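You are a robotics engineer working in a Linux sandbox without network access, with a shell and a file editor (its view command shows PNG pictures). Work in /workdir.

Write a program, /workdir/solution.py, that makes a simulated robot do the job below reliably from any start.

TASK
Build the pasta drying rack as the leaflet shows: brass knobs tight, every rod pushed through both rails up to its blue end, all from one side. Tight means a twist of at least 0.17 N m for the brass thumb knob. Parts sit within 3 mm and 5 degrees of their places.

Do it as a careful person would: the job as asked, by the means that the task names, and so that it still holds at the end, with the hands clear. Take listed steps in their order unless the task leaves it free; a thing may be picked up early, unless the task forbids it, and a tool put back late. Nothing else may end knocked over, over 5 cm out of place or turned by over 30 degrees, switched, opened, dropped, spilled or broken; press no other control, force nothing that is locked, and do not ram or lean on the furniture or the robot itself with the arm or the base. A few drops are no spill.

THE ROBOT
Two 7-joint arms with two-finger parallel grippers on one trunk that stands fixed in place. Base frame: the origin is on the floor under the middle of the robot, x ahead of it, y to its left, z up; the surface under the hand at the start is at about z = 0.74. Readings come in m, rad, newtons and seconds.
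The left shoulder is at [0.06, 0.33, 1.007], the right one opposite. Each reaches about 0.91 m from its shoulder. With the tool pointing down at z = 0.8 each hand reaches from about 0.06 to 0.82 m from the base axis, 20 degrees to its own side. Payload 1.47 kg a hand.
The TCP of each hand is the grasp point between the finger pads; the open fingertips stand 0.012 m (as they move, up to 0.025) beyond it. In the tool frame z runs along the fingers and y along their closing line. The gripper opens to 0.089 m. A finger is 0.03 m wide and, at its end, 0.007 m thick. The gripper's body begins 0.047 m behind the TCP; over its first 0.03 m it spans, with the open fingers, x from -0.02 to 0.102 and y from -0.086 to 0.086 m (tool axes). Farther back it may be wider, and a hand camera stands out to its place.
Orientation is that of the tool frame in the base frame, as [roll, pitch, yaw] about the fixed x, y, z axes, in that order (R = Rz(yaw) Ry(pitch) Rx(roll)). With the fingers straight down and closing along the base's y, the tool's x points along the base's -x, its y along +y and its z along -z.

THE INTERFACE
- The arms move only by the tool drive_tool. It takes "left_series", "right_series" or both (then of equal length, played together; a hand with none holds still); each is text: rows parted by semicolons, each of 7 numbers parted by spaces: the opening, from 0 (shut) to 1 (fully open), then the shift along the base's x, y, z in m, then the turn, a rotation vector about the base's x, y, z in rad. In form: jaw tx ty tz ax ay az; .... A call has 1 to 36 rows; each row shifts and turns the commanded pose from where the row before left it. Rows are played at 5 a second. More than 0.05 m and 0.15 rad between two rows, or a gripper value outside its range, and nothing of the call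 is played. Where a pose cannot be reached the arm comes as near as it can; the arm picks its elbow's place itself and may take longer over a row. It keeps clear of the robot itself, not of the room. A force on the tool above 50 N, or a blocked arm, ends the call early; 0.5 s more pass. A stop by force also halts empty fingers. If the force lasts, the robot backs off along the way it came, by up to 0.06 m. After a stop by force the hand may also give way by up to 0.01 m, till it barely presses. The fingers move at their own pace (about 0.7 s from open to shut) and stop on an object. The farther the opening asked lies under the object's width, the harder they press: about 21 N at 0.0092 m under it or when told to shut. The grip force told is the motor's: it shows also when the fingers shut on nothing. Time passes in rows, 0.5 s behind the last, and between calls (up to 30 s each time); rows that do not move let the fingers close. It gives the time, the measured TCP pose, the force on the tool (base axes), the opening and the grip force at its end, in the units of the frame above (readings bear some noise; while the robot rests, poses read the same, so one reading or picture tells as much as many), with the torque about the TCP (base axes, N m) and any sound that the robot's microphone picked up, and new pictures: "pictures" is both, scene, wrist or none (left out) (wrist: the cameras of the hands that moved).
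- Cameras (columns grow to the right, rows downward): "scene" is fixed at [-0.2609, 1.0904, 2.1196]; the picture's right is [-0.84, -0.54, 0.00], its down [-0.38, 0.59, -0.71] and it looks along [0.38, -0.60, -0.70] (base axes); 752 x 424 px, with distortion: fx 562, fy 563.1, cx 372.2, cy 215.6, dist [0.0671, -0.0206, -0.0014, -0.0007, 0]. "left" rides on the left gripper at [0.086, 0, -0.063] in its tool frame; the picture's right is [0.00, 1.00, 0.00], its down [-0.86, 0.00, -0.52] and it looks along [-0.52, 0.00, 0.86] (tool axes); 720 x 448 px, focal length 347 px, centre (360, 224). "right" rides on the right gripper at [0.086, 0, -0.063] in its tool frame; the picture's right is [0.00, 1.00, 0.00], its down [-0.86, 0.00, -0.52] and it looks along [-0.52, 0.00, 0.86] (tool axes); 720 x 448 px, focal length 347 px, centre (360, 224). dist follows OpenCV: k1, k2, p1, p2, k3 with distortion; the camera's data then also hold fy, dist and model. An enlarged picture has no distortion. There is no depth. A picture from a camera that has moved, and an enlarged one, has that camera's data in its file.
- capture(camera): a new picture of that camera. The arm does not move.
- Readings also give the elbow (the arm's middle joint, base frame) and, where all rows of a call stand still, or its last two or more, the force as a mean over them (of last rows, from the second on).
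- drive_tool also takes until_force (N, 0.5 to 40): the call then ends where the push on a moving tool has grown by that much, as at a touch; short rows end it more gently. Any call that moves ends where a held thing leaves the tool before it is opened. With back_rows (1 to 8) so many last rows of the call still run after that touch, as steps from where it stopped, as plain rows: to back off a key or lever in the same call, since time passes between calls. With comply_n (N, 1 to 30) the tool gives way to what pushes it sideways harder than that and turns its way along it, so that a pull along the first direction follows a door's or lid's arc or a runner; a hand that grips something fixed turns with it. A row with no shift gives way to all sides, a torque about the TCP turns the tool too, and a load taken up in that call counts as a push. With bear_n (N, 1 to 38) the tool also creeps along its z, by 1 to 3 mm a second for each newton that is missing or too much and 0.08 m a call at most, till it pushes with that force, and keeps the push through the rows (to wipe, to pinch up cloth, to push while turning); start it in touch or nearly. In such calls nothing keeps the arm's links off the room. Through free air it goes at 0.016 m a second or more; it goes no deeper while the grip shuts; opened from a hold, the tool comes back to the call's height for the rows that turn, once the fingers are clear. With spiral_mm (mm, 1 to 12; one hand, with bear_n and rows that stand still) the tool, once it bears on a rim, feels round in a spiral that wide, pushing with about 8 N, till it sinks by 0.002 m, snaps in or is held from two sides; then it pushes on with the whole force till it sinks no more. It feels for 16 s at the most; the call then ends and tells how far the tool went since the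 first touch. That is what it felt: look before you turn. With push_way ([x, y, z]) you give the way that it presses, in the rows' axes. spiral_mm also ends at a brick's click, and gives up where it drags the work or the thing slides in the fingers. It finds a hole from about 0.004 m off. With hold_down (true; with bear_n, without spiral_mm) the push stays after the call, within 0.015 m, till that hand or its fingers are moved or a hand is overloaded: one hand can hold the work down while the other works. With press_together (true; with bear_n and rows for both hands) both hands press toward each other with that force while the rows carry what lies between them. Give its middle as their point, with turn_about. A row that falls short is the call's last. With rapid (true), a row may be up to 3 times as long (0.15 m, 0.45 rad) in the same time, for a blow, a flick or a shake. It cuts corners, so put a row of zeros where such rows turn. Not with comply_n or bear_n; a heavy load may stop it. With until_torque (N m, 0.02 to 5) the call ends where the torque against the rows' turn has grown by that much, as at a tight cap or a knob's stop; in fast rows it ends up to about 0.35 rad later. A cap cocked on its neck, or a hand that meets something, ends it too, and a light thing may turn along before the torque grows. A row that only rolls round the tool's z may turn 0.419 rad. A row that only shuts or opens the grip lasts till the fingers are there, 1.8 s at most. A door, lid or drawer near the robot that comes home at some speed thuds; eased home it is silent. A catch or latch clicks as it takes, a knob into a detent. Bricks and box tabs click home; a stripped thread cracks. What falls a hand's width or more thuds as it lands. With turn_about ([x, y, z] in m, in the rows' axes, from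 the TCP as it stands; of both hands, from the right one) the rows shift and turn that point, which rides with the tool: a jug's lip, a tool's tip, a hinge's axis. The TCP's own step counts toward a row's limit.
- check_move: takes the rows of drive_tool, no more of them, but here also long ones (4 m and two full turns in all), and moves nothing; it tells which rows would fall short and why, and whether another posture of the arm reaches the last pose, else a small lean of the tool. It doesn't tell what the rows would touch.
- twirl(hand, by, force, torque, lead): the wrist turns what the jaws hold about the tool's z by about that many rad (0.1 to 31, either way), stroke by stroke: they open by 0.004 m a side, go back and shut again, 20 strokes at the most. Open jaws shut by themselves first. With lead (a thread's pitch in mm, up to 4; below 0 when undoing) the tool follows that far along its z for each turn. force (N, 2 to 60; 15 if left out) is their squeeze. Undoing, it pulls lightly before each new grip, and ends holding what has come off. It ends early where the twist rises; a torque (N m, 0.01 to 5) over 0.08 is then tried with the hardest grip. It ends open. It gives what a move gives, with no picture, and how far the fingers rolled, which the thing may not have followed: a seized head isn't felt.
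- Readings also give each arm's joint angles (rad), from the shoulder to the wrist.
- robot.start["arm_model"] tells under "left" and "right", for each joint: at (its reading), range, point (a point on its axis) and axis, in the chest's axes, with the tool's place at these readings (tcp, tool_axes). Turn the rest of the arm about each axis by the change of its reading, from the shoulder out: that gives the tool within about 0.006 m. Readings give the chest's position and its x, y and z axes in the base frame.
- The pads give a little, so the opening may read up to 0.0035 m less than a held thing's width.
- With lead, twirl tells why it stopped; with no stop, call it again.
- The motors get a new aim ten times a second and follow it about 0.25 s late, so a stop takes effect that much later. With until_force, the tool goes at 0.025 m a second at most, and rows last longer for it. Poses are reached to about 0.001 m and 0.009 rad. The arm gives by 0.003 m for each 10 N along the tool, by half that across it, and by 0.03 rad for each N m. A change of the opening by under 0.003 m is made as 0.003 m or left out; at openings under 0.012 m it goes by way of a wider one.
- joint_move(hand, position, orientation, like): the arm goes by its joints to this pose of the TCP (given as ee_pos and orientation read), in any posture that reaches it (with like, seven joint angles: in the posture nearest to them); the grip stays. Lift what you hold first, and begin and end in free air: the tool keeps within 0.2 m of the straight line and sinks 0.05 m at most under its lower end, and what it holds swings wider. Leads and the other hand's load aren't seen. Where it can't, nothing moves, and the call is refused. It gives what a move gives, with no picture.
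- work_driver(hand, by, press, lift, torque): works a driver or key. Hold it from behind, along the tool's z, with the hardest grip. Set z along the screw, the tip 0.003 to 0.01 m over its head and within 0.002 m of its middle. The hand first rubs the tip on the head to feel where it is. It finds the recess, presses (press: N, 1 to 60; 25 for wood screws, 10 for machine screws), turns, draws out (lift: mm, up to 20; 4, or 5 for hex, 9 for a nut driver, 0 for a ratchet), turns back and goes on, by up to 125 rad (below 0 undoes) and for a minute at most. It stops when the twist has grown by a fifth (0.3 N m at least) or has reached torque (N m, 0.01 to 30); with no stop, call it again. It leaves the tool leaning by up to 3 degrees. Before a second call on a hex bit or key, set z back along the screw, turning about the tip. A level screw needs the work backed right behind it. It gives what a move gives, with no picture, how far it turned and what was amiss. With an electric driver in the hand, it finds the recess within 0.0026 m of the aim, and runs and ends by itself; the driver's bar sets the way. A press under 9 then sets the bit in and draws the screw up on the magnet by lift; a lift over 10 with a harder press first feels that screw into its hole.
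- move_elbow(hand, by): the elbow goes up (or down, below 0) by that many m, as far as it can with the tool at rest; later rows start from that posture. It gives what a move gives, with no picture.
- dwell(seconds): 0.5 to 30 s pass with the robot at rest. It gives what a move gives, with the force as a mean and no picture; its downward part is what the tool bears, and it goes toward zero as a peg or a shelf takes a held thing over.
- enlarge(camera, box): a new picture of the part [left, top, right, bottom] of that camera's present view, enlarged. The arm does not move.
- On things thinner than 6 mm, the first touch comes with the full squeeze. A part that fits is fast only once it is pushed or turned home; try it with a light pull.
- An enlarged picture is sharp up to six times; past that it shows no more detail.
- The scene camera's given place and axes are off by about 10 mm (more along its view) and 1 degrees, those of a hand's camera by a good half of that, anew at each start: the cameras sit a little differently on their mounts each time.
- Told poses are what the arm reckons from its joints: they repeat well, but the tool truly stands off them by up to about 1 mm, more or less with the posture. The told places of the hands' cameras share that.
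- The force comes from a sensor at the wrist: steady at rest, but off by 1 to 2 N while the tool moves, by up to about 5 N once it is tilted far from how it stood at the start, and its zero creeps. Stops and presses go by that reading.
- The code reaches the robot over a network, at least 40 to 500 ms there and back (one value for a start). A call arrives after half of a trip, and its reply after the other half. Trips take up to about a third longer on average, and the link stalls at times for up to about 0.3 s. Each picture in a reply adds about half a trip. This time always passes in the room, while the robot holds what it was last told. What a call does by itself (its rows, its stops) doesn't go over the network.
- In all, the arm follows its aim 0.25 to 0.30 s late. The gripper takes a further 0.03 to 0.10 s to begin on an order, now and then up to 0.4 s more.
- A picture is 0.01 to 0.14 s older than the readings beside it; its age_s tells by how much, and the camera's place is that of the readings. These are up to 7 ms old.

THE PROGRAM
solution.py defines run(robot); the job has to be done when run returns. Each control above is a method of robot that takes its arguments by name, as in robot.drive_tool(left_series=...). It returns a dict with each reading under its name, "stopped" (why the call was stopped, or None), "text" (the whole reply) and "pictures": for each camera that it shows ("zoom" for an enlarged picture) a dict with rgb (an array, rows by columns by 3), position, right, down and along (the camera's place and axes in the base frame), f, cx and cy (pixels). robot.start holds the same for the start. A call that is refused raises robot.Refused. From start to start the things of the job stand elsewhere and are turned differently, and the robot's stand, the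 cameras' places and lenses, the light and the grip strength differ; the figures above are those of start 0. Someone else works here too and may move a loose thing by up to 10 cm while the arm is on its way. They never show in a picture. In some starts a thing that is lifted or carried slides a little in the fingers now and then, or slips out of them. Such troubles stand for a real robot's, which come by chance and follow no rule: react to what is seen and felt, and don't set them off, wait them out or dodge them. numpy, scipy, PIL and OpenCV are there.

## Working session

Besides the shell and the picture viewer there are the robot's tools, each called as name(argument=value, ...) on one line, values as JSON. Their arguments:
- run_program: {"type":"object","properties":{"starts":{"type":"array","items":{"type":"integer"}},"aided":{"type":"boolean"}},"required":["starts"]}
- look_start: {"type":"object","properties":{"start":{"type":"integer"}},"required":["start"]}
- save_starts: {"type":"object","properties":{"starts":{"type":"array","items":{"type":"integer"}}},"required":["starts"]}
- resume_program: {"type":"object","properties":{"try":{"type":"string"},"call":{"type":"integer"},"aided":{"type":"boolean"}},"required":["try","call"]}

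Start 0 reads:
time: 0.0
left_ee_pos: [0.4563, 0.2428, 1.0216]
left_orientation: [-3.141, 0.0, -3.141]
left_contact_force: [0.0, 0.0, 0.0]
left_wrist_torque: [0.0, 0.0, 0.0]
left_finger_gap: 0.0889
left_grip_force: 0.2
left_joint angles: [0.885, -0.298, -0.592, 2.136, -0.173, 1.26, -2.773]
left_elbow: [0.0538, 0.3829, 1.3]
right_ee_pos: [0.3567, -0.162, 1.0924]
right_orientation: [-3.141, 0.0, -3.142]
right_contact_force: [0.0, 0.0, 0.0]
right_wrist_torque: [0.0, 0.0, 0.0]
right_finger_gap: 0.0889
right_grip_force: 0.0
right_joint angles: [1.07, -0.513, -0.408, 2.115, -0.197, 1.506, -2.421]
right_elbow: [0.0289, -0.4289, 1.286]
chest position: [0.0001, -0.0, 1.0071]
chest axes: [[1.0, 0.0, 0.0], [0.0, 1.0, 0.0], [0.0, 0.0, 1.0]]
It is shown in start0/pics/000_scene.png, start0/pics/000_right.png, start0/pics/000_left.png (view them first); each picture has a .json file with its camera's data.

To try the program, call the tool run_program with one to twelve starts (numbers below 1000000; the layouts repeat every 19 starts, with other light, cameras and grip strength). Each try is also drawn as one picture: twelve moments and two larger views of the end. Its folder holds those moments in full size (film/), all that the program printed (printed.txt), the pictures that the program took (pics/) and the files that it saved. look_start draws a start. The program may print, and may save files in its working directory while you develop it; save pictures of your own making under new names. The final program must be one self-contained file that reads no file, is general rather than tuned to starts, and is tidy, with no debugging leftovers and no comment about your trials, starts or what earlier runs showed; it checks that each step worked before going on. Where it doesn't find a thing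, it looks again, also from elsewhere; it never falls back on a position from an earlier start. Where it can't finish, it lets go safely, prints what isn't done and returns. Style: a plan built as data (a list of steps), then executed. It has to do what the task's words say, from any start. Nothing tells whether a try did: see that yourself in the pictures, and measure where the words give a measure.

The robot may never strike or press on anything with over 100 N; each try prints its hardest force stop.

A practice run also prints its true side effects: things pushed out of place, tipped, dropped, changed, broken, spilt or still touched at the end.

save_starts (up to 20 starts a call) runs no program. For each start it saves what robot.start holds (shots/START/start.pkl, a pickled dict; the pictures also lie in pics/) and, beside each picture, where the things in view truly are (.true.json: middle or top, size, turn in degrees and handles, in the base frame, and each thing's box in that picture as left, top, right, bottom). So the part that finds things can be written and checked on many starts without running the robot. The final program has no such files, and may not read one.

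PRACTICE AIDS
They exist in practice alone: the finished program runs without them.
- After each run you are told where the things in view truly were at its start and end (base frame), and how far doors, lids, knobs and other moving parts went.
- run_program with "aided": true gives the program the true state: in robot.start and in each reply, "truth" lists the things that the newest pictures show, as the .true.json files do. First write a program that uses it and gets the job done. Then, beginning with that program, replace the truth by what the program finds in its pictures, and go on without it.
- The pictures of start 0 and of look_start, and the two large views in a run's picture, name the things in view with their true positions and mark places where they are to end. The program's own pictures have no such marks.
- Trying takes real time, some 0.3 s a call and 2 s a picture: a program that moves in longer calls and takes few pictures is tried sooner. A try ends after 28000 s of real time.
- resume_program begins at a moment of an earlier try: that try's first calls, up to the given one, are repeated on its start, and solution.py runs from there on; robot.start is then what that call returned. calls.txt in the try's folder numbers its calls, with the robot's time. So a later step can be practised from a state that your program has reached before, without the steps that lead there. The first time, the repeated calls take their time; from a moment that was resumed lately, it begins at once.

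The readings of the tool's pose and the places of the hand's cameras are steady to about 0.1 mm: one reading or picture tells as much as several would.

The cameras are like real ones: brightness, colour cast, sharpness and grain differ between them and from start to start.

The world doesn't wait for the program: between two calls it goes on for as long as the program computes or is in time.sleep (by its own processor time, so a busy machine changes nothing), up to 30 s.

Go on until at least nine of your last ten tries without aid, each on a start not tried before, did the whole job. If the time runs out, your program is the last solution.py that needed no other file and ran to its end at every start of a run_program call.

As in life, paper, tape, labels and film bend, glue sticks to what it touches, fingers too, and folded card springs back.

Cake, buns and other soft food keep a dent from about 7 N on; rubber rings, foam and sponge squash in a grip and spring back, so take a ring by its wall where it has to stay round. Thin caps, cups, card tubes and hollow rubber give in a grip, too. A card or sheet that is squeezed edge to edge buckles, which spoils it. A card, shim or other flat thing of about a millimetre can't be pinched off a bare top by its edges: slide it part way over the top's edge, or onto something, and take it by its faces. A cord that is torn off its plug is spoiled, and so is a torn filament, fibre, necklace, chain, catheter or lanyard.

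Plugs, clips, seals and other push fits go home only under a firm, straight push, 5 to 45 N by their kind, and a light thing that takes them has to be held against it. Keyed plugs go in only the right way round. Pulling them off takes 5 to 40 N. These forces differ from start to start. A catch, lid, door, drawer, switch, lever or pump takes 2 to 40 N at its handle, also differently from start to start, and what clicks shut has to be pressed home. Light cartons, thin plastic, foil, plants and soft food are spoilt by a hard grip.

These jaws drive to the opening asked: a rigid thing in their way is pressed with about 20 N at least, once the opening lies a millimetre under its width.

```bash
cd /workdir; ls -laR . | head -50; cat start0/pics/*.json; nproc; free -g; python3 -c "import numpy, scipy, cv2, PIL; print(numpy.__version__, scipy.__version__, cv2.__version__, PIL.__version__)"; pip list 2>/dev/null
```

```text
.:
total 16
drwxr-xr-x  4 agent agent 4096 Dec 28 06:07 .
drwxr-xr-x 22 root  root  4096 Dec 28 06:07 ..
drwxr-xr-x  2 agent agent 4096 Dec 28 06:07 pics
drwxr-xr-x  3 agent agent 4096 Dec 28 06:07 start0

./pics:
total 8
drwxr-xr-x 2 agent agent 4096 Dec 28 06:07 .
drwxr-xr-x 4 agent agent 4096 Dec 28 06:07 ..

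./start0:
total 12
drwxr-xr-x 3 agent agent 4096 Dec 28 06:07 .
drwxr-xr-x 4 agent agent 4096 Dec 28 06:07 ..
drwxr-xr-x 2 agent agent 4096 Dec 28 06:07 pics

./start0/pics:
total 1392
drwxr-xr-x 2 agent agent   4096 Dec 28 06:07 .
drwxr-xr-x 3 agent agent   4096 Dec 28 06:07 ..
-rw-r--r-- 1 agent agent    195 Jan  1  1970 000_left.json
-rw-r--r-- 1 agent agent 416306 Jan  1  1970 000_left.png
-rw-r--r-- 1 agent agent    195 Jan  1  1970 000_right.json
-rw-r--r-- 1 agent agent 480424 Jan  1  1970 000_right.png
-rw-r--r-- 1 agent agent    279 Jan  1  1970 000_scene.json
-rw-r--r-- 1 agent agent 500967 Jan  1  1970 000_scene.png
{"position": [0.3712, 0.2438, 1.0843], "right": [-0.0002, 1.0, 0.001], "down": [0.8549, -0.0004, 0.5188], "along": [0.5188, 0.0009, -0.8549], "f": 347.0, "cx": 360.0, "cy": 224.0, "age_s": 0.026}{"position": [0.2699, -0.1622, 1.1561], "right": [0.0007, 1.0, 0.0008], "down": [0.8549, -0.001, 0.5188], "along": [0.5188, 0.0003, -0.8549], "f": 347.0, "cx": 360.0, "cy": 224.0, "age_s": 0.037}{"position": [-0.2609, 1.0904, 2.1196], "right": [-0.8423, -0.5389, 0.0], "down": [-0.3779, 0.5906, -0.713], "along": [0.3843, -0.6006, -0.7012], "f": 562.0, "cx": 372.2, "cy": 215.6, "fy": 563.1, "dist": [0.0671, -0.0206, -0.0014, -0.0007, 0], "model": "radial", "age_s": 0.028}2
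               total        used        free      shared  buff/cache   available
Mem:               3           0           3           0           0           3
Swap:              0           0           0
2.3.5 1.16.1 4.12.0 12.3.0
```

View /workdir/start0/pics/000_scene.png

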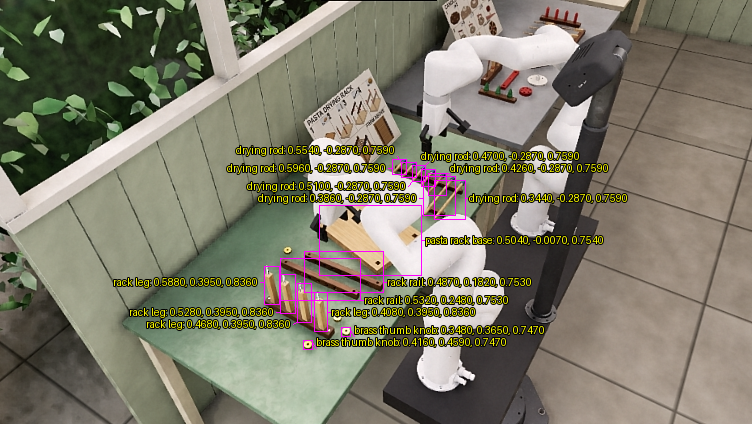

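View /workdir/start0/pics/000_right.png

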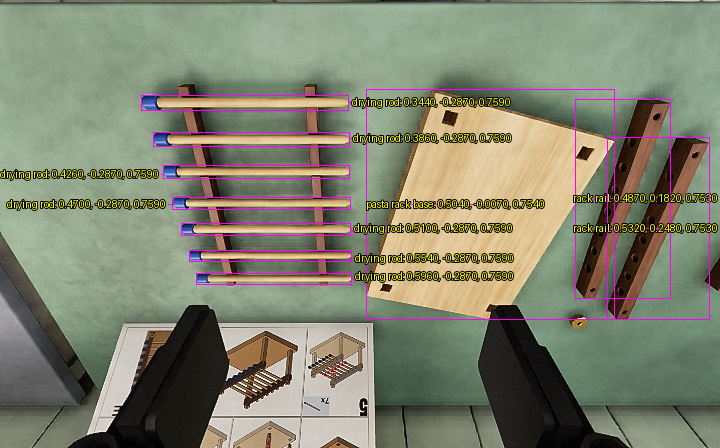

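View /workdir/start0/pics/000_left.png

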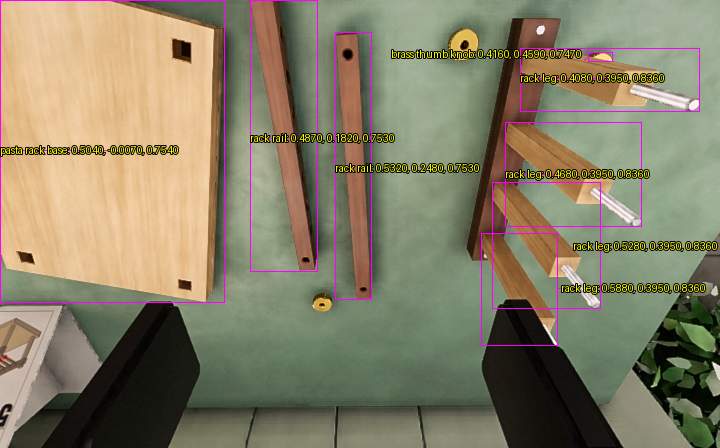

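save_starts(starts=[0,1,2,3,4,5,6,7,8,9,10,11,12,13,14,15,16,17,18])

```text
shots/0: start.pkl, pics/000_scene.true.json, pics/000_right.true.json, pics/000_left.true.json
shots/1: start.pkl, pics/000_scene.true.json, pics/000_right.true.json, pics/000_left.true.json
shots/2: start.pkl, pics/000_scene.true.json, pics/000_right.true.json, pics/000_left.true.json
shots/3: start.pkl, pics/000_scene.true.json, pics/000_right.true.json, pics/000_left.true.json
shots/4: start.pkl, pics/000_scene.true.json, pics/000_right.true.json, pics/000_left.true.json
shots/5: start.pkl, pics/000_scene.true.json, pics/000_right.true.json, pics/000_left.true.json
shots/6: start.pkl, pics/000_scene.true.json, pics/000_right.true.json, pics/000_left.true.json
shots/7: start.pkl, pics/000_scene.true.json, pics/000_right.true.json, pics/000_left.true.json
shots/8: start.pkl, pics/000_scene.true.json, pics/000_right.true.json, pics/000_left.true.json
shots/9: start.pkl, pics/000_scene.true.json, pics/000_right.true.json, pics/000_left.true.json
shots/10: start.pkl, pics/000_scene.true.json, pics/000_right.true.json, pics/000_left.true.json
shots/11: start.pkl, pics/000_scene.true.json, pics/000_right.true.json, pics/000_left.true.json
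shots/12: start.pkl, pics/000_scene.true.json, pics/000_right.true.json, pics/000_left.true.json
shots/13: start.pkl, pics/000_scene.true.json, pics/000_right.true.json, pics/000_left.true.json
shots/14: start.pkl, pics/000_scene.true.json, pics/000_right.true.json, pics/000_left.true.json
shots/15: start.pkl, pics/000_scene.true.json, pics/000_right.true.json, pics/000_left.true.json
shots/16: start.pkl, pics/000_scene.true.json, pics/000_right.true.json, pics/000_left.true.json
shots/17: start.pkl, pics/000_scene.true.json, pics/000_right.true.json, pics/000_left.true.json
shots/18: start.pkl, pics/000_scene.true.json, pics/000_right.true.json, pics/000_left.true.json
```

```bash
cd /workdir; ls -R shots/0; cat shots/0/pics/000_scene.true.json; echo; python3 -c "
import pickle
d=pickle.load(open('shots/0/start.pkl','rb'))
for k,v in d.items():
    if k=='pictures':
        for c,p in v.items(): print(c,{a:(b if a!='rgb' else b.shape) for a,b in p.items()})
    else: print(k,':',v)
"
```

```text
shots/0:
pics
start.pkl

shots/0/pics:
000_left.json
000_left.png
000_left.true.json
000_right.json
000_right.png
000_right.true.json
000_scene.json
000_scene.png
000_scene.true.json
{"time_s": 0.0, "things": [{"name": "pasta rack base", "centre": [0.504, -0.007, 0.754], "size": [0.22, 0.3, 0.028], "yaw": -104.0, "tilt": 0, "foot_top_z": [0.74, 0.768], "box": [319, 205, 421, 275]}, {"name": "rack leg", "centre": [0.408, 0.395, 0.836], "size": [0.018, 0.018, 0.18], "yaw": -90.0, "tilt": 0, "foot_top_z": [0.746, 0.926], "box": [314, 292, 327, 331]}, {"name": "rack leg", "centre": [0.468, 0.395, 0.836], "size": [0.018, 0.018, 0.18], "yaw": -90.0, "tilt": 0, "foot_top_z": [0.746, 0.926], "box": [297, 283, 311, 322]}, {"name": "rack leg", "centre": [0.528, 0.395, 0.836], "size": [0.018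, 0.018, 0.18], "yaw": -90.0, "tilt": 0, "foot_top_z": [0.746, 0.926], "box": [280, 274, 295, 313]}, {"name": "rack leg", "centre": [0.588, 0.395, 0.836], "size": [0.018, 0.018, 0.18], "yaw": -90.0, "tilt": 0, "foot_top_z": [0.746, 0.926], "box": [264, 266, 279, 304]}, {"name": "rack rail", "centre": [0.487, 0.182, 0.753], "size": [0.018, 0.286, 0.026], "yaw": -87.0, "tilt": 0, "foot_top_z": [0.74, 0.766], "box": [304, 251, 383, 292]}, {"name": "rack rail", "centre": [0.532, 0.248, 0.753], "size": [0.018, 0.286, 0.026], "yaw": -87.0, "tilt": 0, "foot_top_z": [0.74, 0.766], "box": [280, 258, 360, 300]}, {"name": "drying rod", "centre": [0.344, -0.287, 0.759], "size": [0.016, 0.016, 0.229], "yaw": 180.0, "tilt": 90, "foot_top_z": [0.749, 0.768], "box": [434, 180, 465, 219]}, {"name": "drying rod", "centre": [0.386, -0.287, 0.759], "size": [0.016, 0.016, 0.229], "yaw": 180.0, "tilt": 90, "foot_top_z": [0.749, 0.768], "box": [423, 176, 455, 215]}, {"name": "drying rod", "centre": [0.426, -0.287, 0.759], "size": [0.016, 0.016, 0.229], "yaw": 0.0, "tilt": 90, "foot_top_z": [0.749, 0.768], "box": [428, 173, 446, 195]}, {"name": "drying rod", "centre": [0.47, -0.287, 0.759], "size": [0.016, 0.016, 0.229], "yaw": 180.0, "tilt": 90, "foot_top_z": [0.749, 0.768], "box": [421, 169, 435, 186]}, {"name": "drying rod", "centre": [0.51, -0.287, 0.759], "size": [0.016, 0.016, 0.229], "yaw": 0.0, "tilt": 90, "foot_top_z": [0.749, 0.768], "box": [412, 165, 425, 181]}, {"name": "drying rod", "centre": [0.554, -0.287, 0.759], "size": [0.016, 0.016, 0.229], "yaw": 180.0, "tilt": 90, "foot_top_z": [0.749, 0.768], "box": [401, 162, 416, 177]}, {"name": "drying rod", "centre": [0.596, -0.287, 0.759], "size": [0.016, 0.016, 0.229], "yaw": 180.0, "tilt": 90, "foot_top_z": [0.749, 0.768], "box": [392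, 159, 406, 174]}, {"name": "brass thumb knob", "centre": [0.416, 0.459, 0.747], "size": [0.024, 0.023, 0.014], "yaw": -19.0, "tilt": 0, "foot_top_z": [0.74, 0.754], "box": [303, 340, 312, 349]}, {"name": "brass thumb knob", "centre": [0.348, 0.365, 0.747], "size": [0.024, 0.023, 0.014], "yaw": -41.0, "tilt": 0, "foot_top_z": [0.74, 0.754], "box": [341, 327, 350, 336]}]}
stopped : None
text : time: 0.0
left_ee_pos: [0.4563, 0.2428, 1.0216]
left_orientation: [-3.141, 0.0, -3.141]
left_contact_force: [0.0, 0.0, 0.0]
left_wrist_torque: [0.0, 0.0, 0.0]
left_finger_gap: 0.0889
left_grip_force: 0.2
left_joint angles: [0.885, -0.298, -0.592, 2.136, -0.173, 1.26, -2.773]
left_elbow: [0.0538, 0.3829, 1.3]
right_ee_pos: [0.3567, -0.162, 1.0924]
right_orientation: [-3.141, 0.0, -3.142]
right_contact_force: [0.0, 0.0, 0.0]
right_wrist_torque: [0.0, 0.0, 0.0]
right_finger_gap: 0.0889
right_grip_force: 0.0
right_joint angles: [1.07, -0.513, -0.408, 2.115, -0.197, 1.506, -2.421]
right_elbow: [0.0289, -0.4289, 1.286]
chest position: [0.0001, -0.0, 1.0071]
chest axes: [[1.0, 0.0, 0.0], [0.0, 1.0, 0.0], [0.0, 0.0, 1.0]]
time : 0.0
left_ee_pos : [0.4563, 0.2428, 1.0216]
left_orientation : [-3.141, 0.0, -3.141]
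left_contact_force : [0.0, 0.0, 0.0]
left_wrist_torque : [0.0, 0.0, 0.0]
left_finger_gap : 0.0889
left_grip_force : 0.2
left_joint angles : [0.885, -0.298, -0.592, 2.136, -0.173, 1.26, -2.773]
left_elbow : [0.0538, 0.3829, 1.3]
right_ee_pos : [0.3567, -0.162, 1.0924]
right_orientation : [-3.141, 0.0, -3.142]
right_contact_force : [0.0, 0.0, 0.0]
right_wrist_torque : [0.0, 0.0, 0.0]
right_finger_gap : 0.0889
right_grip_force : 0.0
right_joint angles : [1.07, -0.513, -0.408, 2.115, -0.197, 1.506, -2.421]
right_elbow : [0.0289, -0.4289, 1.286]
chest position : [0.0001, -0.0, 1.0071]
chest axes : [[1.0, 0.0, 0.0], [0.0, 1.0, 0.0], [0.0, 0.0, 1.0]]
scene {'position': array([-0.2609,  1.0904,  2.1196]), 'right': array([-0.8423, -0.5389,  0.    ]), 'down': array([-0.3779,  0.5906, -0.713 ]), 'along': array([ 0.3843, -0.6006, -0.7012]), 'f': 562.0, 'cx': 372.2, 'cy': 215.6, 'fy': 563.1, 'dist': array([ 0.0671, -0.0206, -0.0014, -0.0007,  0.    ]), 'model': 'radial', 'age_s': 0.028, 'rgb': (424, 752, 3)}
right {'position': array([ 0.2699, -0.1622,  1.1561]), 'right': array([7.e-04, 1.e+00, 8.e-04]), 'down': array([ 0.8549, -0.001 ,  0.5188]), 'along': array([ 5.188e-01,  3.000e-04, -8.549e-01]), 'f': 347.0, 'cx': 360.0, 'cy': 224.0, 'age_s': 0.037, 'rgb': (448, 720, 3)}
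left {'position': array([0.3712, 0.2438, 1.0843]), 'right': array([-2.e-04,  1.e+00,  1.e-03]), 'down': array([ 8.549e-01, -4.000e-04,  5.188e-01]), 'along': array([ 0.5188,  0.0009, -0.8549]), 'f': 347.0, 'cx': 360.0, 'cy': 224.0, 'age_s': 0.026, 'rgb': (448, 720, 3)}
arm_model : {'left': {'at': [0.88436, -0.29897, -0.59097, 2.13558, -0.17314, 1.26083, -2.77403], 'range': [[-3.05433, 3.05433], [-2.02458, 2.05949], [-3.05433, 3.05433], [-0.05236, 3.15905], [-3.05433, 3.05433], [-1.65806, 3.10669], [-3.05433, 3.05433]], 'point': [[0.06, 0.33, 0.0], [0.06, 0.33, 0.0], [0.0053, 0.3968, 0.28], [0.0543, 0.3831, 0.2928], [0.3853, 0.27, 0.2611], [0.3853, 0.27, 0.2611], [0.4562, 0.2427, 0.1641]], 'axis': [[0.0, 0.0, -1.0], [0.7735, 0.6338, 0.0], [0.1867, -0.2278, -0.9556], [0.3048, 0.9382, -0.1641], [-0.8888, 0.3421, 0.3049], [0.3592, 0.9333, -0.0001], [-0.0001, 0.0001, 1.0]], 'slides': [False, False, False, False, False, False, False], 'tcp': [0.4562, 0.2427, 0.0143], 'tool_axes': [[-1.0, -0.0002, -0.0001], [-0.0002, 1.0, -0.0001], [0.0001, -0.0001, -1.0]]}, 'right': {'at': [1.06919, -0.51348, -0.40893, 2.11534, -0.19705, 1.50552, -2.4199], 'range': [[-3.05433, 3.05433], [-2.02458, 2.05949], [-3.05433, 3.05433], [-0.05236, 3.15905], [-3.05433, 3.05433], [-1.65806, 3.10669], [-3.05433, 3.05433]], 'point': [[0.06, -0.33, 0.0], [0.06, -0.33, 0.0], [-0.0092, -0.4562, 0.2552], [0.0293, -0.4294, 0.2789], [0.2997, -0.2119, 0.3322], [0.2997, -0.2119, 0.3322], [0.3567, -0.1617, 0.2352]], 'axis': [[0.0, 0.0, 1.0], [-0.8768, 0.4809, 0.0], [-0.2362, -0.4307, 0.871], [-0.6379, 0.7449, 0.1953], [0.7494, 0.6589, -0.0657], [-0.6603, 0.751, 0.0], [-0.0004, -0.0003, -1.0]], 'slides': [False, False, False, False, False, False, False], 'tcp': [0.3567, -0.1618, 0.0854], 'tool_axes': [[-1.0, 0.0004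, 0.0004], [0.0004, 1.0, -0.0003], [-0.0004, -0.0003, -1.0]]}}
```

```bash
cd /workdir; python3 -c "
from PIL import Image
for part,rng in enumerate([range(0,6),range(6,12),range(12,19)]):
    ims=[Image.open(f'shots/{i}/pics/000_scene.png') for i in rng]
    W=Image.new('RGB',(752*2,424*((len(ims)+1)//2)))
    for k,im in enumerate(ims): W.paste(im,(752*(k%2),424*(k//2)))
    W.save(f'pics/scenes{part}.png')
"
```

```text
(no output)
```

View /workdir/pics/scenes0.png

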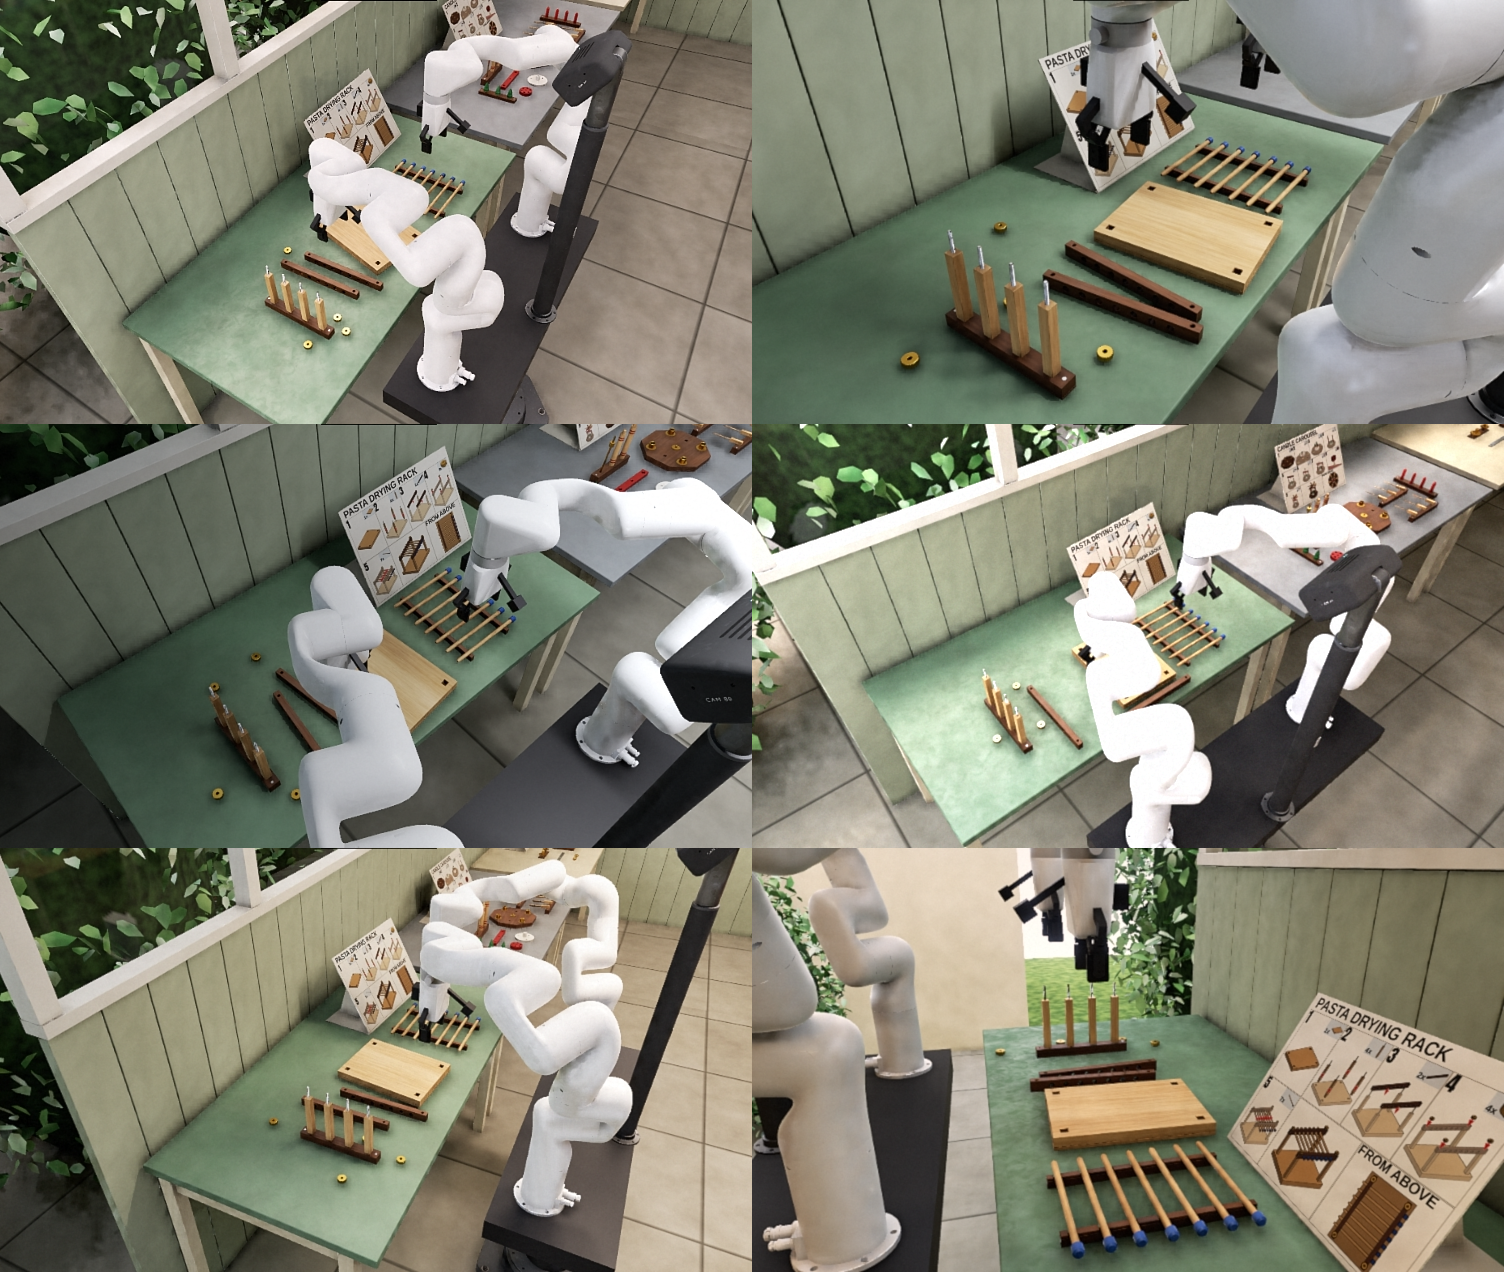

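View /workdir/pics/scenes1.png

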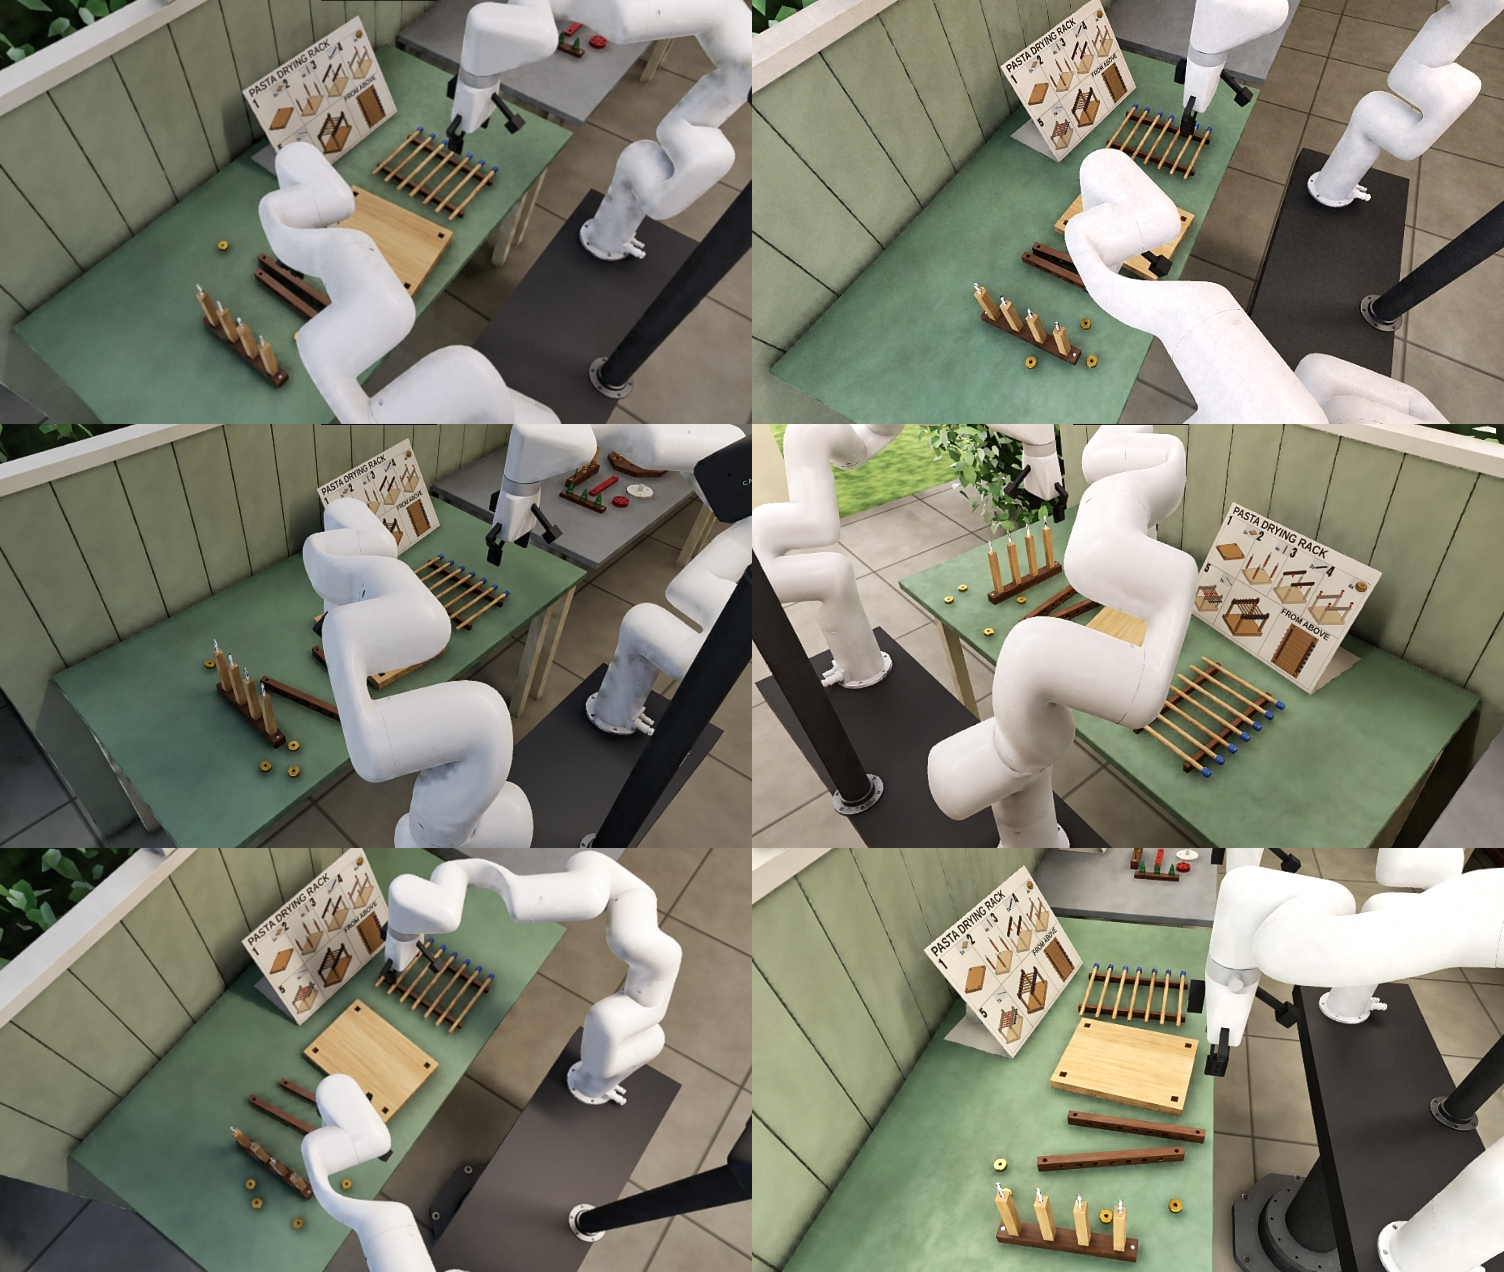

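View /workdir/pics/scenes2.png

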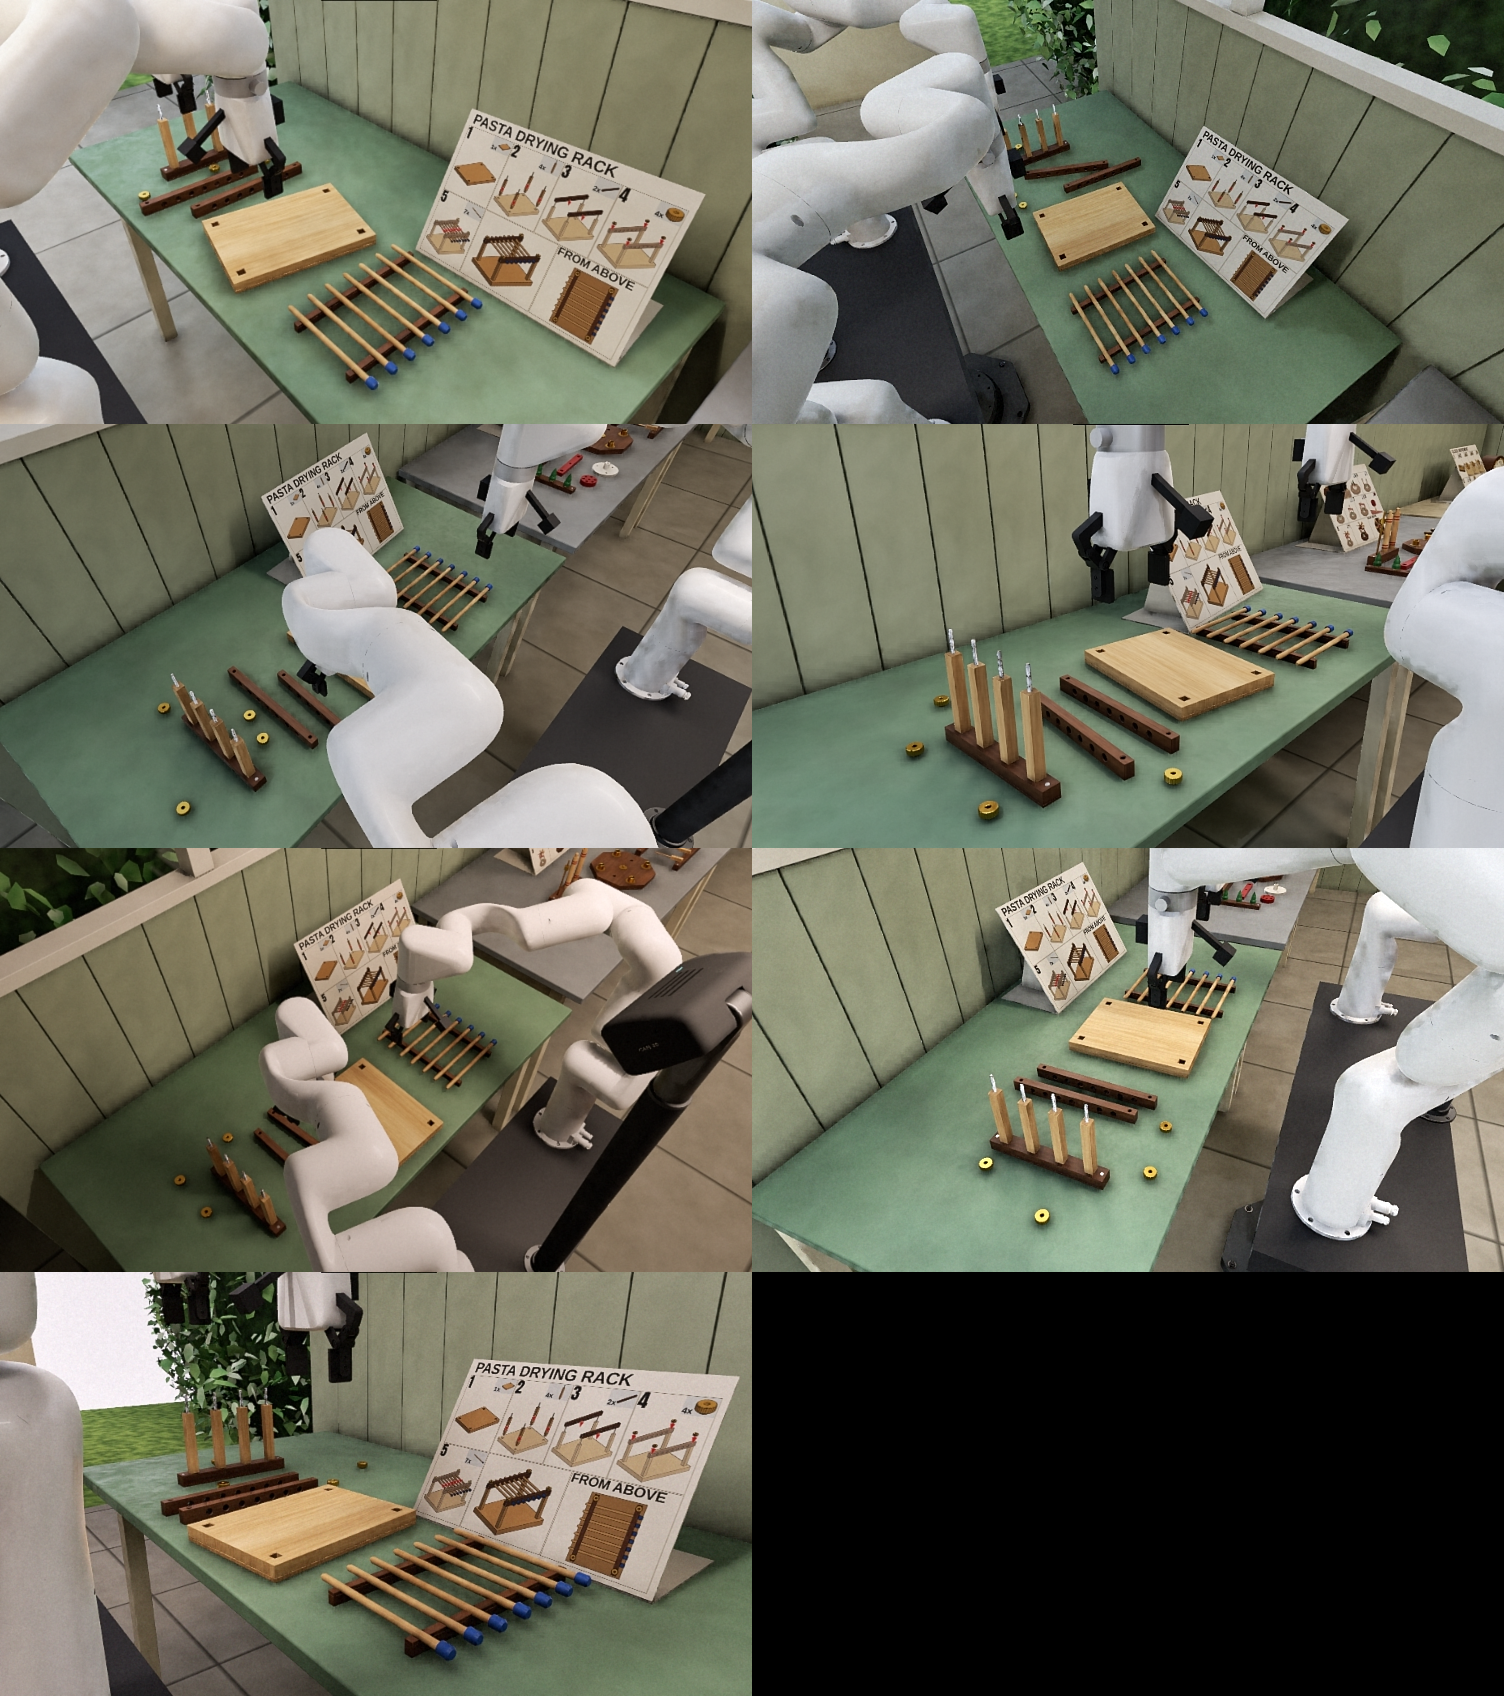

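```bash
cd /workdir; cat > tab.py <<'E'
import json,pickle
for i in range(19):
    th={}
    for c in ['scene','left','right']:
        for t in json.load(open(f'shots/{i}/pics/000_{c}.true.json'))['things']:
            th[(t['name'],tuple(t['centre']))]=t
    d=pickle.load(open(f'shots/{i}/start.pkl','rb'))
    print('==',i,d['left_ee_pos'],d['right_ee_pos'],d['chest position'], 'f',d['pictures']['left']['f'],d['pictures']['right']['f'], 'dist' in d['pictures']['left'])
    by={}
    for (n,c),t in sorted(th.items()): by.setdefault(n,[]).append(t)
    for n,l in by.items():
        if 'rod' in n or 'leg' in n: print('  ',n,len(l),l[0]['centre'],l[-1]['centre'],l[0]['yaw'])
        else: print('  ',n,[(t['centre'],t['yaw']) for t in l])
E
python3 tab.py
```

```text
== 0 [0.4563, 0.2428, 1.0216] [0.3567, -0.162, 1.0924] [0.0001, -0.0, 1.0071] f 347.0 347.0 False
   brass thumb knob [([0.348, 0.365, 0.747], -41.0), ([0.416, 0.459, 0.747], -19.0)]
   drying rod 7 [0.344, -0.287, 0.759] [0.596, -0.287, 0.759] 180.0
   pasta rack base [([0.504, -0.007, 0.754], -104.0)]
   rack leg 4 [0.408, 0.395, 0.836] [0.588, 0.395, 0.836] -90.0
   rack rail [([0.487, 0.182, 0.753], -87.0), ([0.532, 0.248, 0.753], -87.0)]
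== 1 [0.4369, 0.1532, 1.0255] [0.4017, -0.2291, 1.0325] [0.0, -0.0001, 1.0068] f 347.0 347.0 False
   brass thumb knob [([0.378, 0.265, 0.747], 23.0), ([0.595, 0.442, 0.747], 177.0)]
   drying rod 7 [0.344, -0.337, 0.759] [0.596, -0.337, 0.759] 180.0
   pasta rack base [([0.437, -0.077, 0.754], -84.0)]
   rack leg 4 [0.408, 0.345, 0.836] [0.588, 0.345, 0.836] -90.0
   rack rail [([0.422, 0.171, 0.753], -81.0), ([0.446, 0.11, 0.753], -92.0)]
== 2 [0.4343, 0.1599, 1.0728] [0.4115, -0.2129, 1.0289] [-0.0, -0.0001, 1.0072] f 347.0 347.0 False
   brass thumb knob [([0.431, 0.319, 0.747], -153.0), ([0.806, 0.309, 0.747], -89.0)]
   drying rod 7 [0.444, -0.337, 0.759] [0.696, -0.337, 0.759] 180.0
   pasta rack base [([0.532, -0.046, 0.754], -83.0)]
   rack leg 4 [0.508, 0.345, 0.836] [0.688, 0.345, 0.836] -90.0
   rack rail [([0.539, 0.213, 0.753], -95.0), ([0.593, 0.136, 0.753], -81.0)]
== 3 [0.4191, 0.198, 1.0413] [0.4403, -0.1431, 1.0577] [0.0001, -0.0001, 1.007] f 347.0 347.0 False
   brass thumb knob [([0.531, 0.367, 0.747], 70.0), ([0.711, 0.346, 0.747], 137.0)]
   drying rod 7 [0.444, -0.237, 0.759] [0.696, -0.237, 0.759] 180.0
   pasta rack base [([0.569, 0.012, 0.754], -92.0)]
   rack leg 4 [0.508, 0.445, 0.836] [0.688, 0.445, 0.836] -90.0
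   rack rail [([0.386, 0.021, 0.753], 179.0), ([0.533, 0.318, 0.753], -89.0)]
== 4 [0.424, 0.1851, 1.0624] [0.5466, -0.198, 0.9864] [-0.0001, -0.0002, 1.0071] f 347.0 347.0 False
   brass thumb knob [([0.534, 0.502, 0.747], -139.0), ([0.542, 0.34, 0.747], -50.0)]
   drying rod 7 [0.444, -0.287, 0.759] [0.696, -0.287, 0.759] 180.0
   pasta rack base [([0.599, 0.02, 0.754], -95.0)]
   rack leg 4 [0.508, 0.395, 0.836] [0.688, 0.395, 0.836] -90.0
   rack rail [([0.563, 0.187, 0.753], -90.0), ([0.649, 0.273, 0.753], -89.0)]
== 5 [0.4149, 0.2039, 1.0695] [0.4166, -0.2019, 1.0692] [0.0003, -0.0001, 1.007] f 347.0 347.0 False
   brass thumb knob [([0.288, 0.379, 0.747], 109.0), ([0.453, 0.418, 0.747], 9.0)]
   drying rod 7 [0.344, -0.337, 0.759] [0.596, -0.337, 0.759] 180.0
   pasta rack base [([0.508, -0.057, 0.754], -93.0)]
   rack leg 4 [0.408, 0.345, 0.836] [0.588, 0.345, 0.836] -90.0
   rack rail [([0.483, 0.116, 0.753], -93.0), ([0.507, 0.17, 0.753], -86.0)]
== 6 [0.4693, 0.2752, 0.9936] [0.3755, -0.11, 1.0839] [-0.0001, 0.0002, 1.0069] f 347.0 347.0 False
   brass thumb knob [([0.34, 0.258, 0.747], -89.0), ([0.792, 0.291, 0.747], 1.0)]
   drying rod 7 [0.394, -0.237, 0.759] [0.646, -0.237, 0.759] 180.0
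   pasta rack base [([0.496, 0.035, 0.754], -83.0)]
   rack leg 4 [0.458, 0.445, 0.836] [0.638, 0.445, 0.836] -90.0
   rack rail [([0.523, 0.295, 0.753], -90.0), ([0.55, 0.254, 0.753], -88.0)]
== 7 [0.4542, 0.2811, 0.9852] [0.4432, -0.1341, 1.0241] [-0.0, 0.0, 1.0071] f 347.0 347.0 False
   brass thumb knob [([0.448, 0.388, 0.747], 110.0), ([0.565, 0.445, 0.747], -101.0)]
   drying rod 7 [0.444, -0.287, 0.759] [0.696, -0.287, 0.759] 180.0
   pasta rack base [([0.534, 0.036, 0.754], -95.0)]
   rack leg 4 [0.508, 0.395, 0.836] [0.688, 0.395, 0.836] -90.0
   rack rail [([0.568, 0.195, 0.753], -87.0), ([0.576, 0.236, 0.753], -91.0)]
== 8 [0.4383, 0.1481, 1.048] [0.3811, -0.2632, 1.0781] [0.0, 0.0, 1.007] f 347.0 347.0 False
   brass thumb knob [([0.448, 0.319, 0.747], -94.0), ([0.851, 0.277, 0.747], -64.0)]
   drying rod 7 [0.494, -0.387, 0.759] [0.746, -0.387, 0.759] 180.0
   pasta rack base [([0.627, -0.106, 0.754], -97.0)]
   rack leg 4 [0.558, 0.295, 0.836] [0.738, 0.295, 0.836] -90.0
   rack rail [([0.562, 0.066, 0.753], -95.0), ([0.572, 0.172, 0.753], -72.0)]
== 9 [0.5774, 0.2481, 1.0002] [0.4081, -0.2183, 1.0948] [-0.0001, -0.0001, 1.0069] f 347.0 347.0 False
   brass thumb knob [([0.347, 0.427, 0.747], 60.0), ([0.487, 0.286, 0.747], -10.0)]
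   drying rod 7 [0.394, -0.337, 0.759] [0.646, -0.337, 0.759] 180.0
   pasta rack base [([0.531, -0.054, 0.754], -75.0)]
   rack leg 4 [0.458, 0.345, 0.836] [0.638, 0.345, 0.836] -90.0
   rack rail [([0.56, 0.213, 0.753], -81.0), ([0.592, 0.138, 0.753], -97.0)]
== 10 [0.4449, 0.2185, 1.0164] [0.6011, -0.2059, 0.9849] [0.0001, -0.0001, 1.0071] f 347.0 347.0 False
   brass thumb knob [([0.424, 0.274, 0.747], 82.0), ([0.463, 0.418, 0.747], 147.0)]
   drying rod 7 [0.444, -0.337, 0.759] [0.696, -0.337, 0.759] 180.0
   pasta rack base [([0.574, -0.033, 0.754], -96.0)]
   rack leg 4 [0.508, 0.345, 0.836] [0.688, 0.345, 0.836] -90.0
   rack rail [([0.589, 0.141, 0.753], -82.0), ([0.627, 0.226, 0.753], -82.0)]
== 11 [0.438, 0.1503, 1.01] [0.42, -0.1951, 1.0795] [0.0, -0.0001, 1.0071] f 347.0 347.0 False
   brass thumb knob [([0.59, 0.343, 0.747], 80.0), ([0.781, 0.33, 0.747], 103.0)]
   drying rod 7 [0.494, -0.287, 0.759] [0.746, -0.287, 0.759] 180.0
   pasta rack base [([0.604, -0.03, 0.754], -97.0)]
   rack leg 4 [0.558, 0.395, 0.836] [0.738, 0.395, 0.836] -90.0
   rack rail [([0.563, 0.146, 0.753], -91.0), ([0.599, 0.228, 0.753], -77.0)]
== 12 [0.4843, 0.2251, 1.0085] [0.4482, -0.1154, 1.0053] [0.0001, -0.0001, 1.007] f 347.0 347.0 False
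   brass thumb knob [([0.586, 0.347, 0.747], -169.0), ([0.7, 0.296, 0.747], -167.0)]
   drying rod 7 [0.444, -0.287, 0.759] [0.696, -0.287, 0.759] 180.0
   pasta rack base [([0.568, 0.008, 0.754], -103.0)]
   rack leg 4 [0.508, 0.395, 0.836] [0.688, 0.395, 0.836] -90.0
   rack rail [([0.521, 0.286, 0.753], -92.0), ([0.599, 0.206, 0.753], -91.0)]
== 13 [0.4605, 0.2697, 1.0028] [0.361, -0.1521, 1.0848] [-0.0, 0.0001, 1.0071] f 347.0 347.0 False
   brass thumb knob [([0.451, 0.25, 0.747], 101.0), ([0.462, 0.192, 0.747], 149.0)]
   drying rod 7 [0.444, -0.287, 0.759] [0.696, -0.287, 0.759] 180.0
   pasta rack base [([0.611, 0.009, 0.754], -95.0)]
   rack leg 4 [0.508, 0.395, 0.836] [0.688, 0.395, 0.836] -90.0
   rack rail [([0.651, 0.269, 0.753], 70.0), ([0.745, 0.18, 0.753], -92.0)]
== 14 [0.4756, 0.2623, 0.9855] [0.4325, -0.1654, 1.0488] [0.0, 0.0001, 1.0069] f 347.0 347.0 False
   brass thumb knob [([0.603, 0.376, 0.747], -45.0), ([0.668, 0.358, 0.747], -73.0)]
   drying rod 7 [0.494, -0.237, 0.759] [0.746, -0.237, 0.759] 180.0
   pasta rack base [([0.631, 0.036, 0.754], -89.0)]
   rack leg 4 [0.558, 0.445, 0.836] [0.738, 0.445, 0.836] -90.0
   rack rail [([0.559, 0.246, 0.753], -93.0), ([0.652, 0.311, 0.753], -91.0)]
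== 15 [0.4428, 0.3804, 1.0141] [0.4496, -0.1098, 1.0395] [0.0001, -0.0002, 1.0071] f 347.0 347.0 False
   brass thumb knob [([0.393, 0.355, 0.747], 34.0), ([0.826, 0.457, 0.747], 70.0)]
   drying rod 7 [0.444, -0.187, 0.759] [0.696, -0.187, 0.759] 180.0
   pasta rack base [([0.611, 0.089, 0.754], -101.0)]
   rack leg 4 [0.508, 0.495, 0.836] [0.688, 0.495, 0.836] -90.0
   rack rail [([0.579, 0.285, 0.753], -95.0), ([0.582, 0.368, 0.753], -99.0)]
== 16 [0.4289, 0.1739, 1.0345] [0.4356, -0.1565, 0.9923] [-0.0, 0.0, 1.0068] f 347.0 347.0 False
   brass thumb knob [([0.329, 0.299, 0.747], 56.0), ([0.541, 0.431, 0.747], 166.0)]
   drying rod 7 [0.344, -0.337, 0.759] [0.596, -0.337, 0.759] 180.0
   pasta rack base [([0.435, -0.025, 0.754], -93.0)]
   rack leg 4 [0.408, 0.345, 0.836] [0.588, 0.345, 0.836] -90.0
   rack rail [([0.477, 0.215, 0.753], -90.0), ([0.499, 0.14, 0.753], -86.0)]
== 17 [0.4123, 0.2105, 1.0223] [0.4411, -0.139, 1.0385] [0.0001, 0.0001, 1.0071] f 347.0 347.0 False
   brass thumb knob [([0.375, 0.28, 0.747], -50.0), ([0.648, 0.5, 0.747], -27.0)]
   drying rod 7 [0.394, -0.237, 0.759] [0.646, -0.237, 0.759] 180.0
   pasta rack base [([0.538, 0.011, 0.754], -88.0)]
   rack leg 4 [0.458, 0.445, 0.836] [0.638, 0.445, 0.836] -90.0
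   rack rail [([0.559, 0.23, 0.753], -89.0), ([0.582, 0.286, 0.753], -88.0)]
== 18 [0.3778, 0.102, 1.0792] [0.429, -0.173, 1.0179] [-0.0002, 0.0001, 1.0071] f 347.0 347.0 False
   brass thumb knob [([0.558, 0.455, 0.747], 58.0), ([0.67, 0.138, 0.747], -17.0)]
   drying rod 7 [0.394, -0.337, 0.759] [0.646, -0.337, 0.759] 180.0
   pasta rack base [([0.486, -0.044, 0.754], -82.0)]
   rack leg 4 [0.458, 0.345, 0.836] [0.638, 0.345, 0.836] -90.0
   rack rail [([0.478, 0.195, 0.753], -87.0), ([0.487, 0.135, 0.753], -87.0)]
```

```bash
cd /workdir; cat > solution.py <<'E'
import numpy as np
from scipy.spatial.transform import Rotation as Rot
def run(robot):
    st={'r':robot.start}
    def pose(h):
        r=st['r']; return np.array(r[h+'_ee_pos']), Rot.from_euler('xyz',r[h+'_orientation'])
    def go(h,p,R=None,jaw=1,pic='none'):
        p0,R0=pose(h)
        R=R0 if R is None else R
        d=np.array(p)-p0; w=(R*R0.inv()).as_rotvec()
        n=int(max(np.linalg.norm(d)/0.04,np.linalg.norm(w)/0.13))+1
        row=' '.join('%.5f'%v for v in [jaw,*(d/n),*(w/n)])
        r=robot.drive_tool(**{h+'_series':';'.join([row]*n),'pictures':pic})
        st['r']=r; print(r['text']); return r
    down=Rot.from_euler('xyz',[np.pi,0,np.pi])
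    print(robot.start.get('truth'))
    go('right',[0.50,-0.25,1.0],Rot.from_rotvec([0,-0.5,0])*down,pic='wrist')
    r=robot.enlarge(camera='right',box=[180,60,540,284]); print(r['text'], {k:(v if k!='rgb' else v.shape) for k,v in r['pictures']['zoom'].items()})
    go('right',[0.45,-0.25,1.1],down)
    r=robot.capture(camera='right'); print(r['text'])
    go('left',[0.40,0.1,0.86],down,pic='wrist')
    go('left',[0.40,0.22,0.86],down,pic='wrist')
    go('left',[0.40,0.22,1.0],down)
    go('left',[0.42,0.395,1.0],down,pic='wrist')
    robot.enlarge(camera='left',box=[240,60,480,284])
    go('left',[0.35,0.365,0.99],down,pic='wrist')
    go('left',[0.35,0.3,1.1],down,pic='wrist')
    for box in ([0,0,376,212],[376,0,752,212]):
        pass
E
```

```text
(no output)
```

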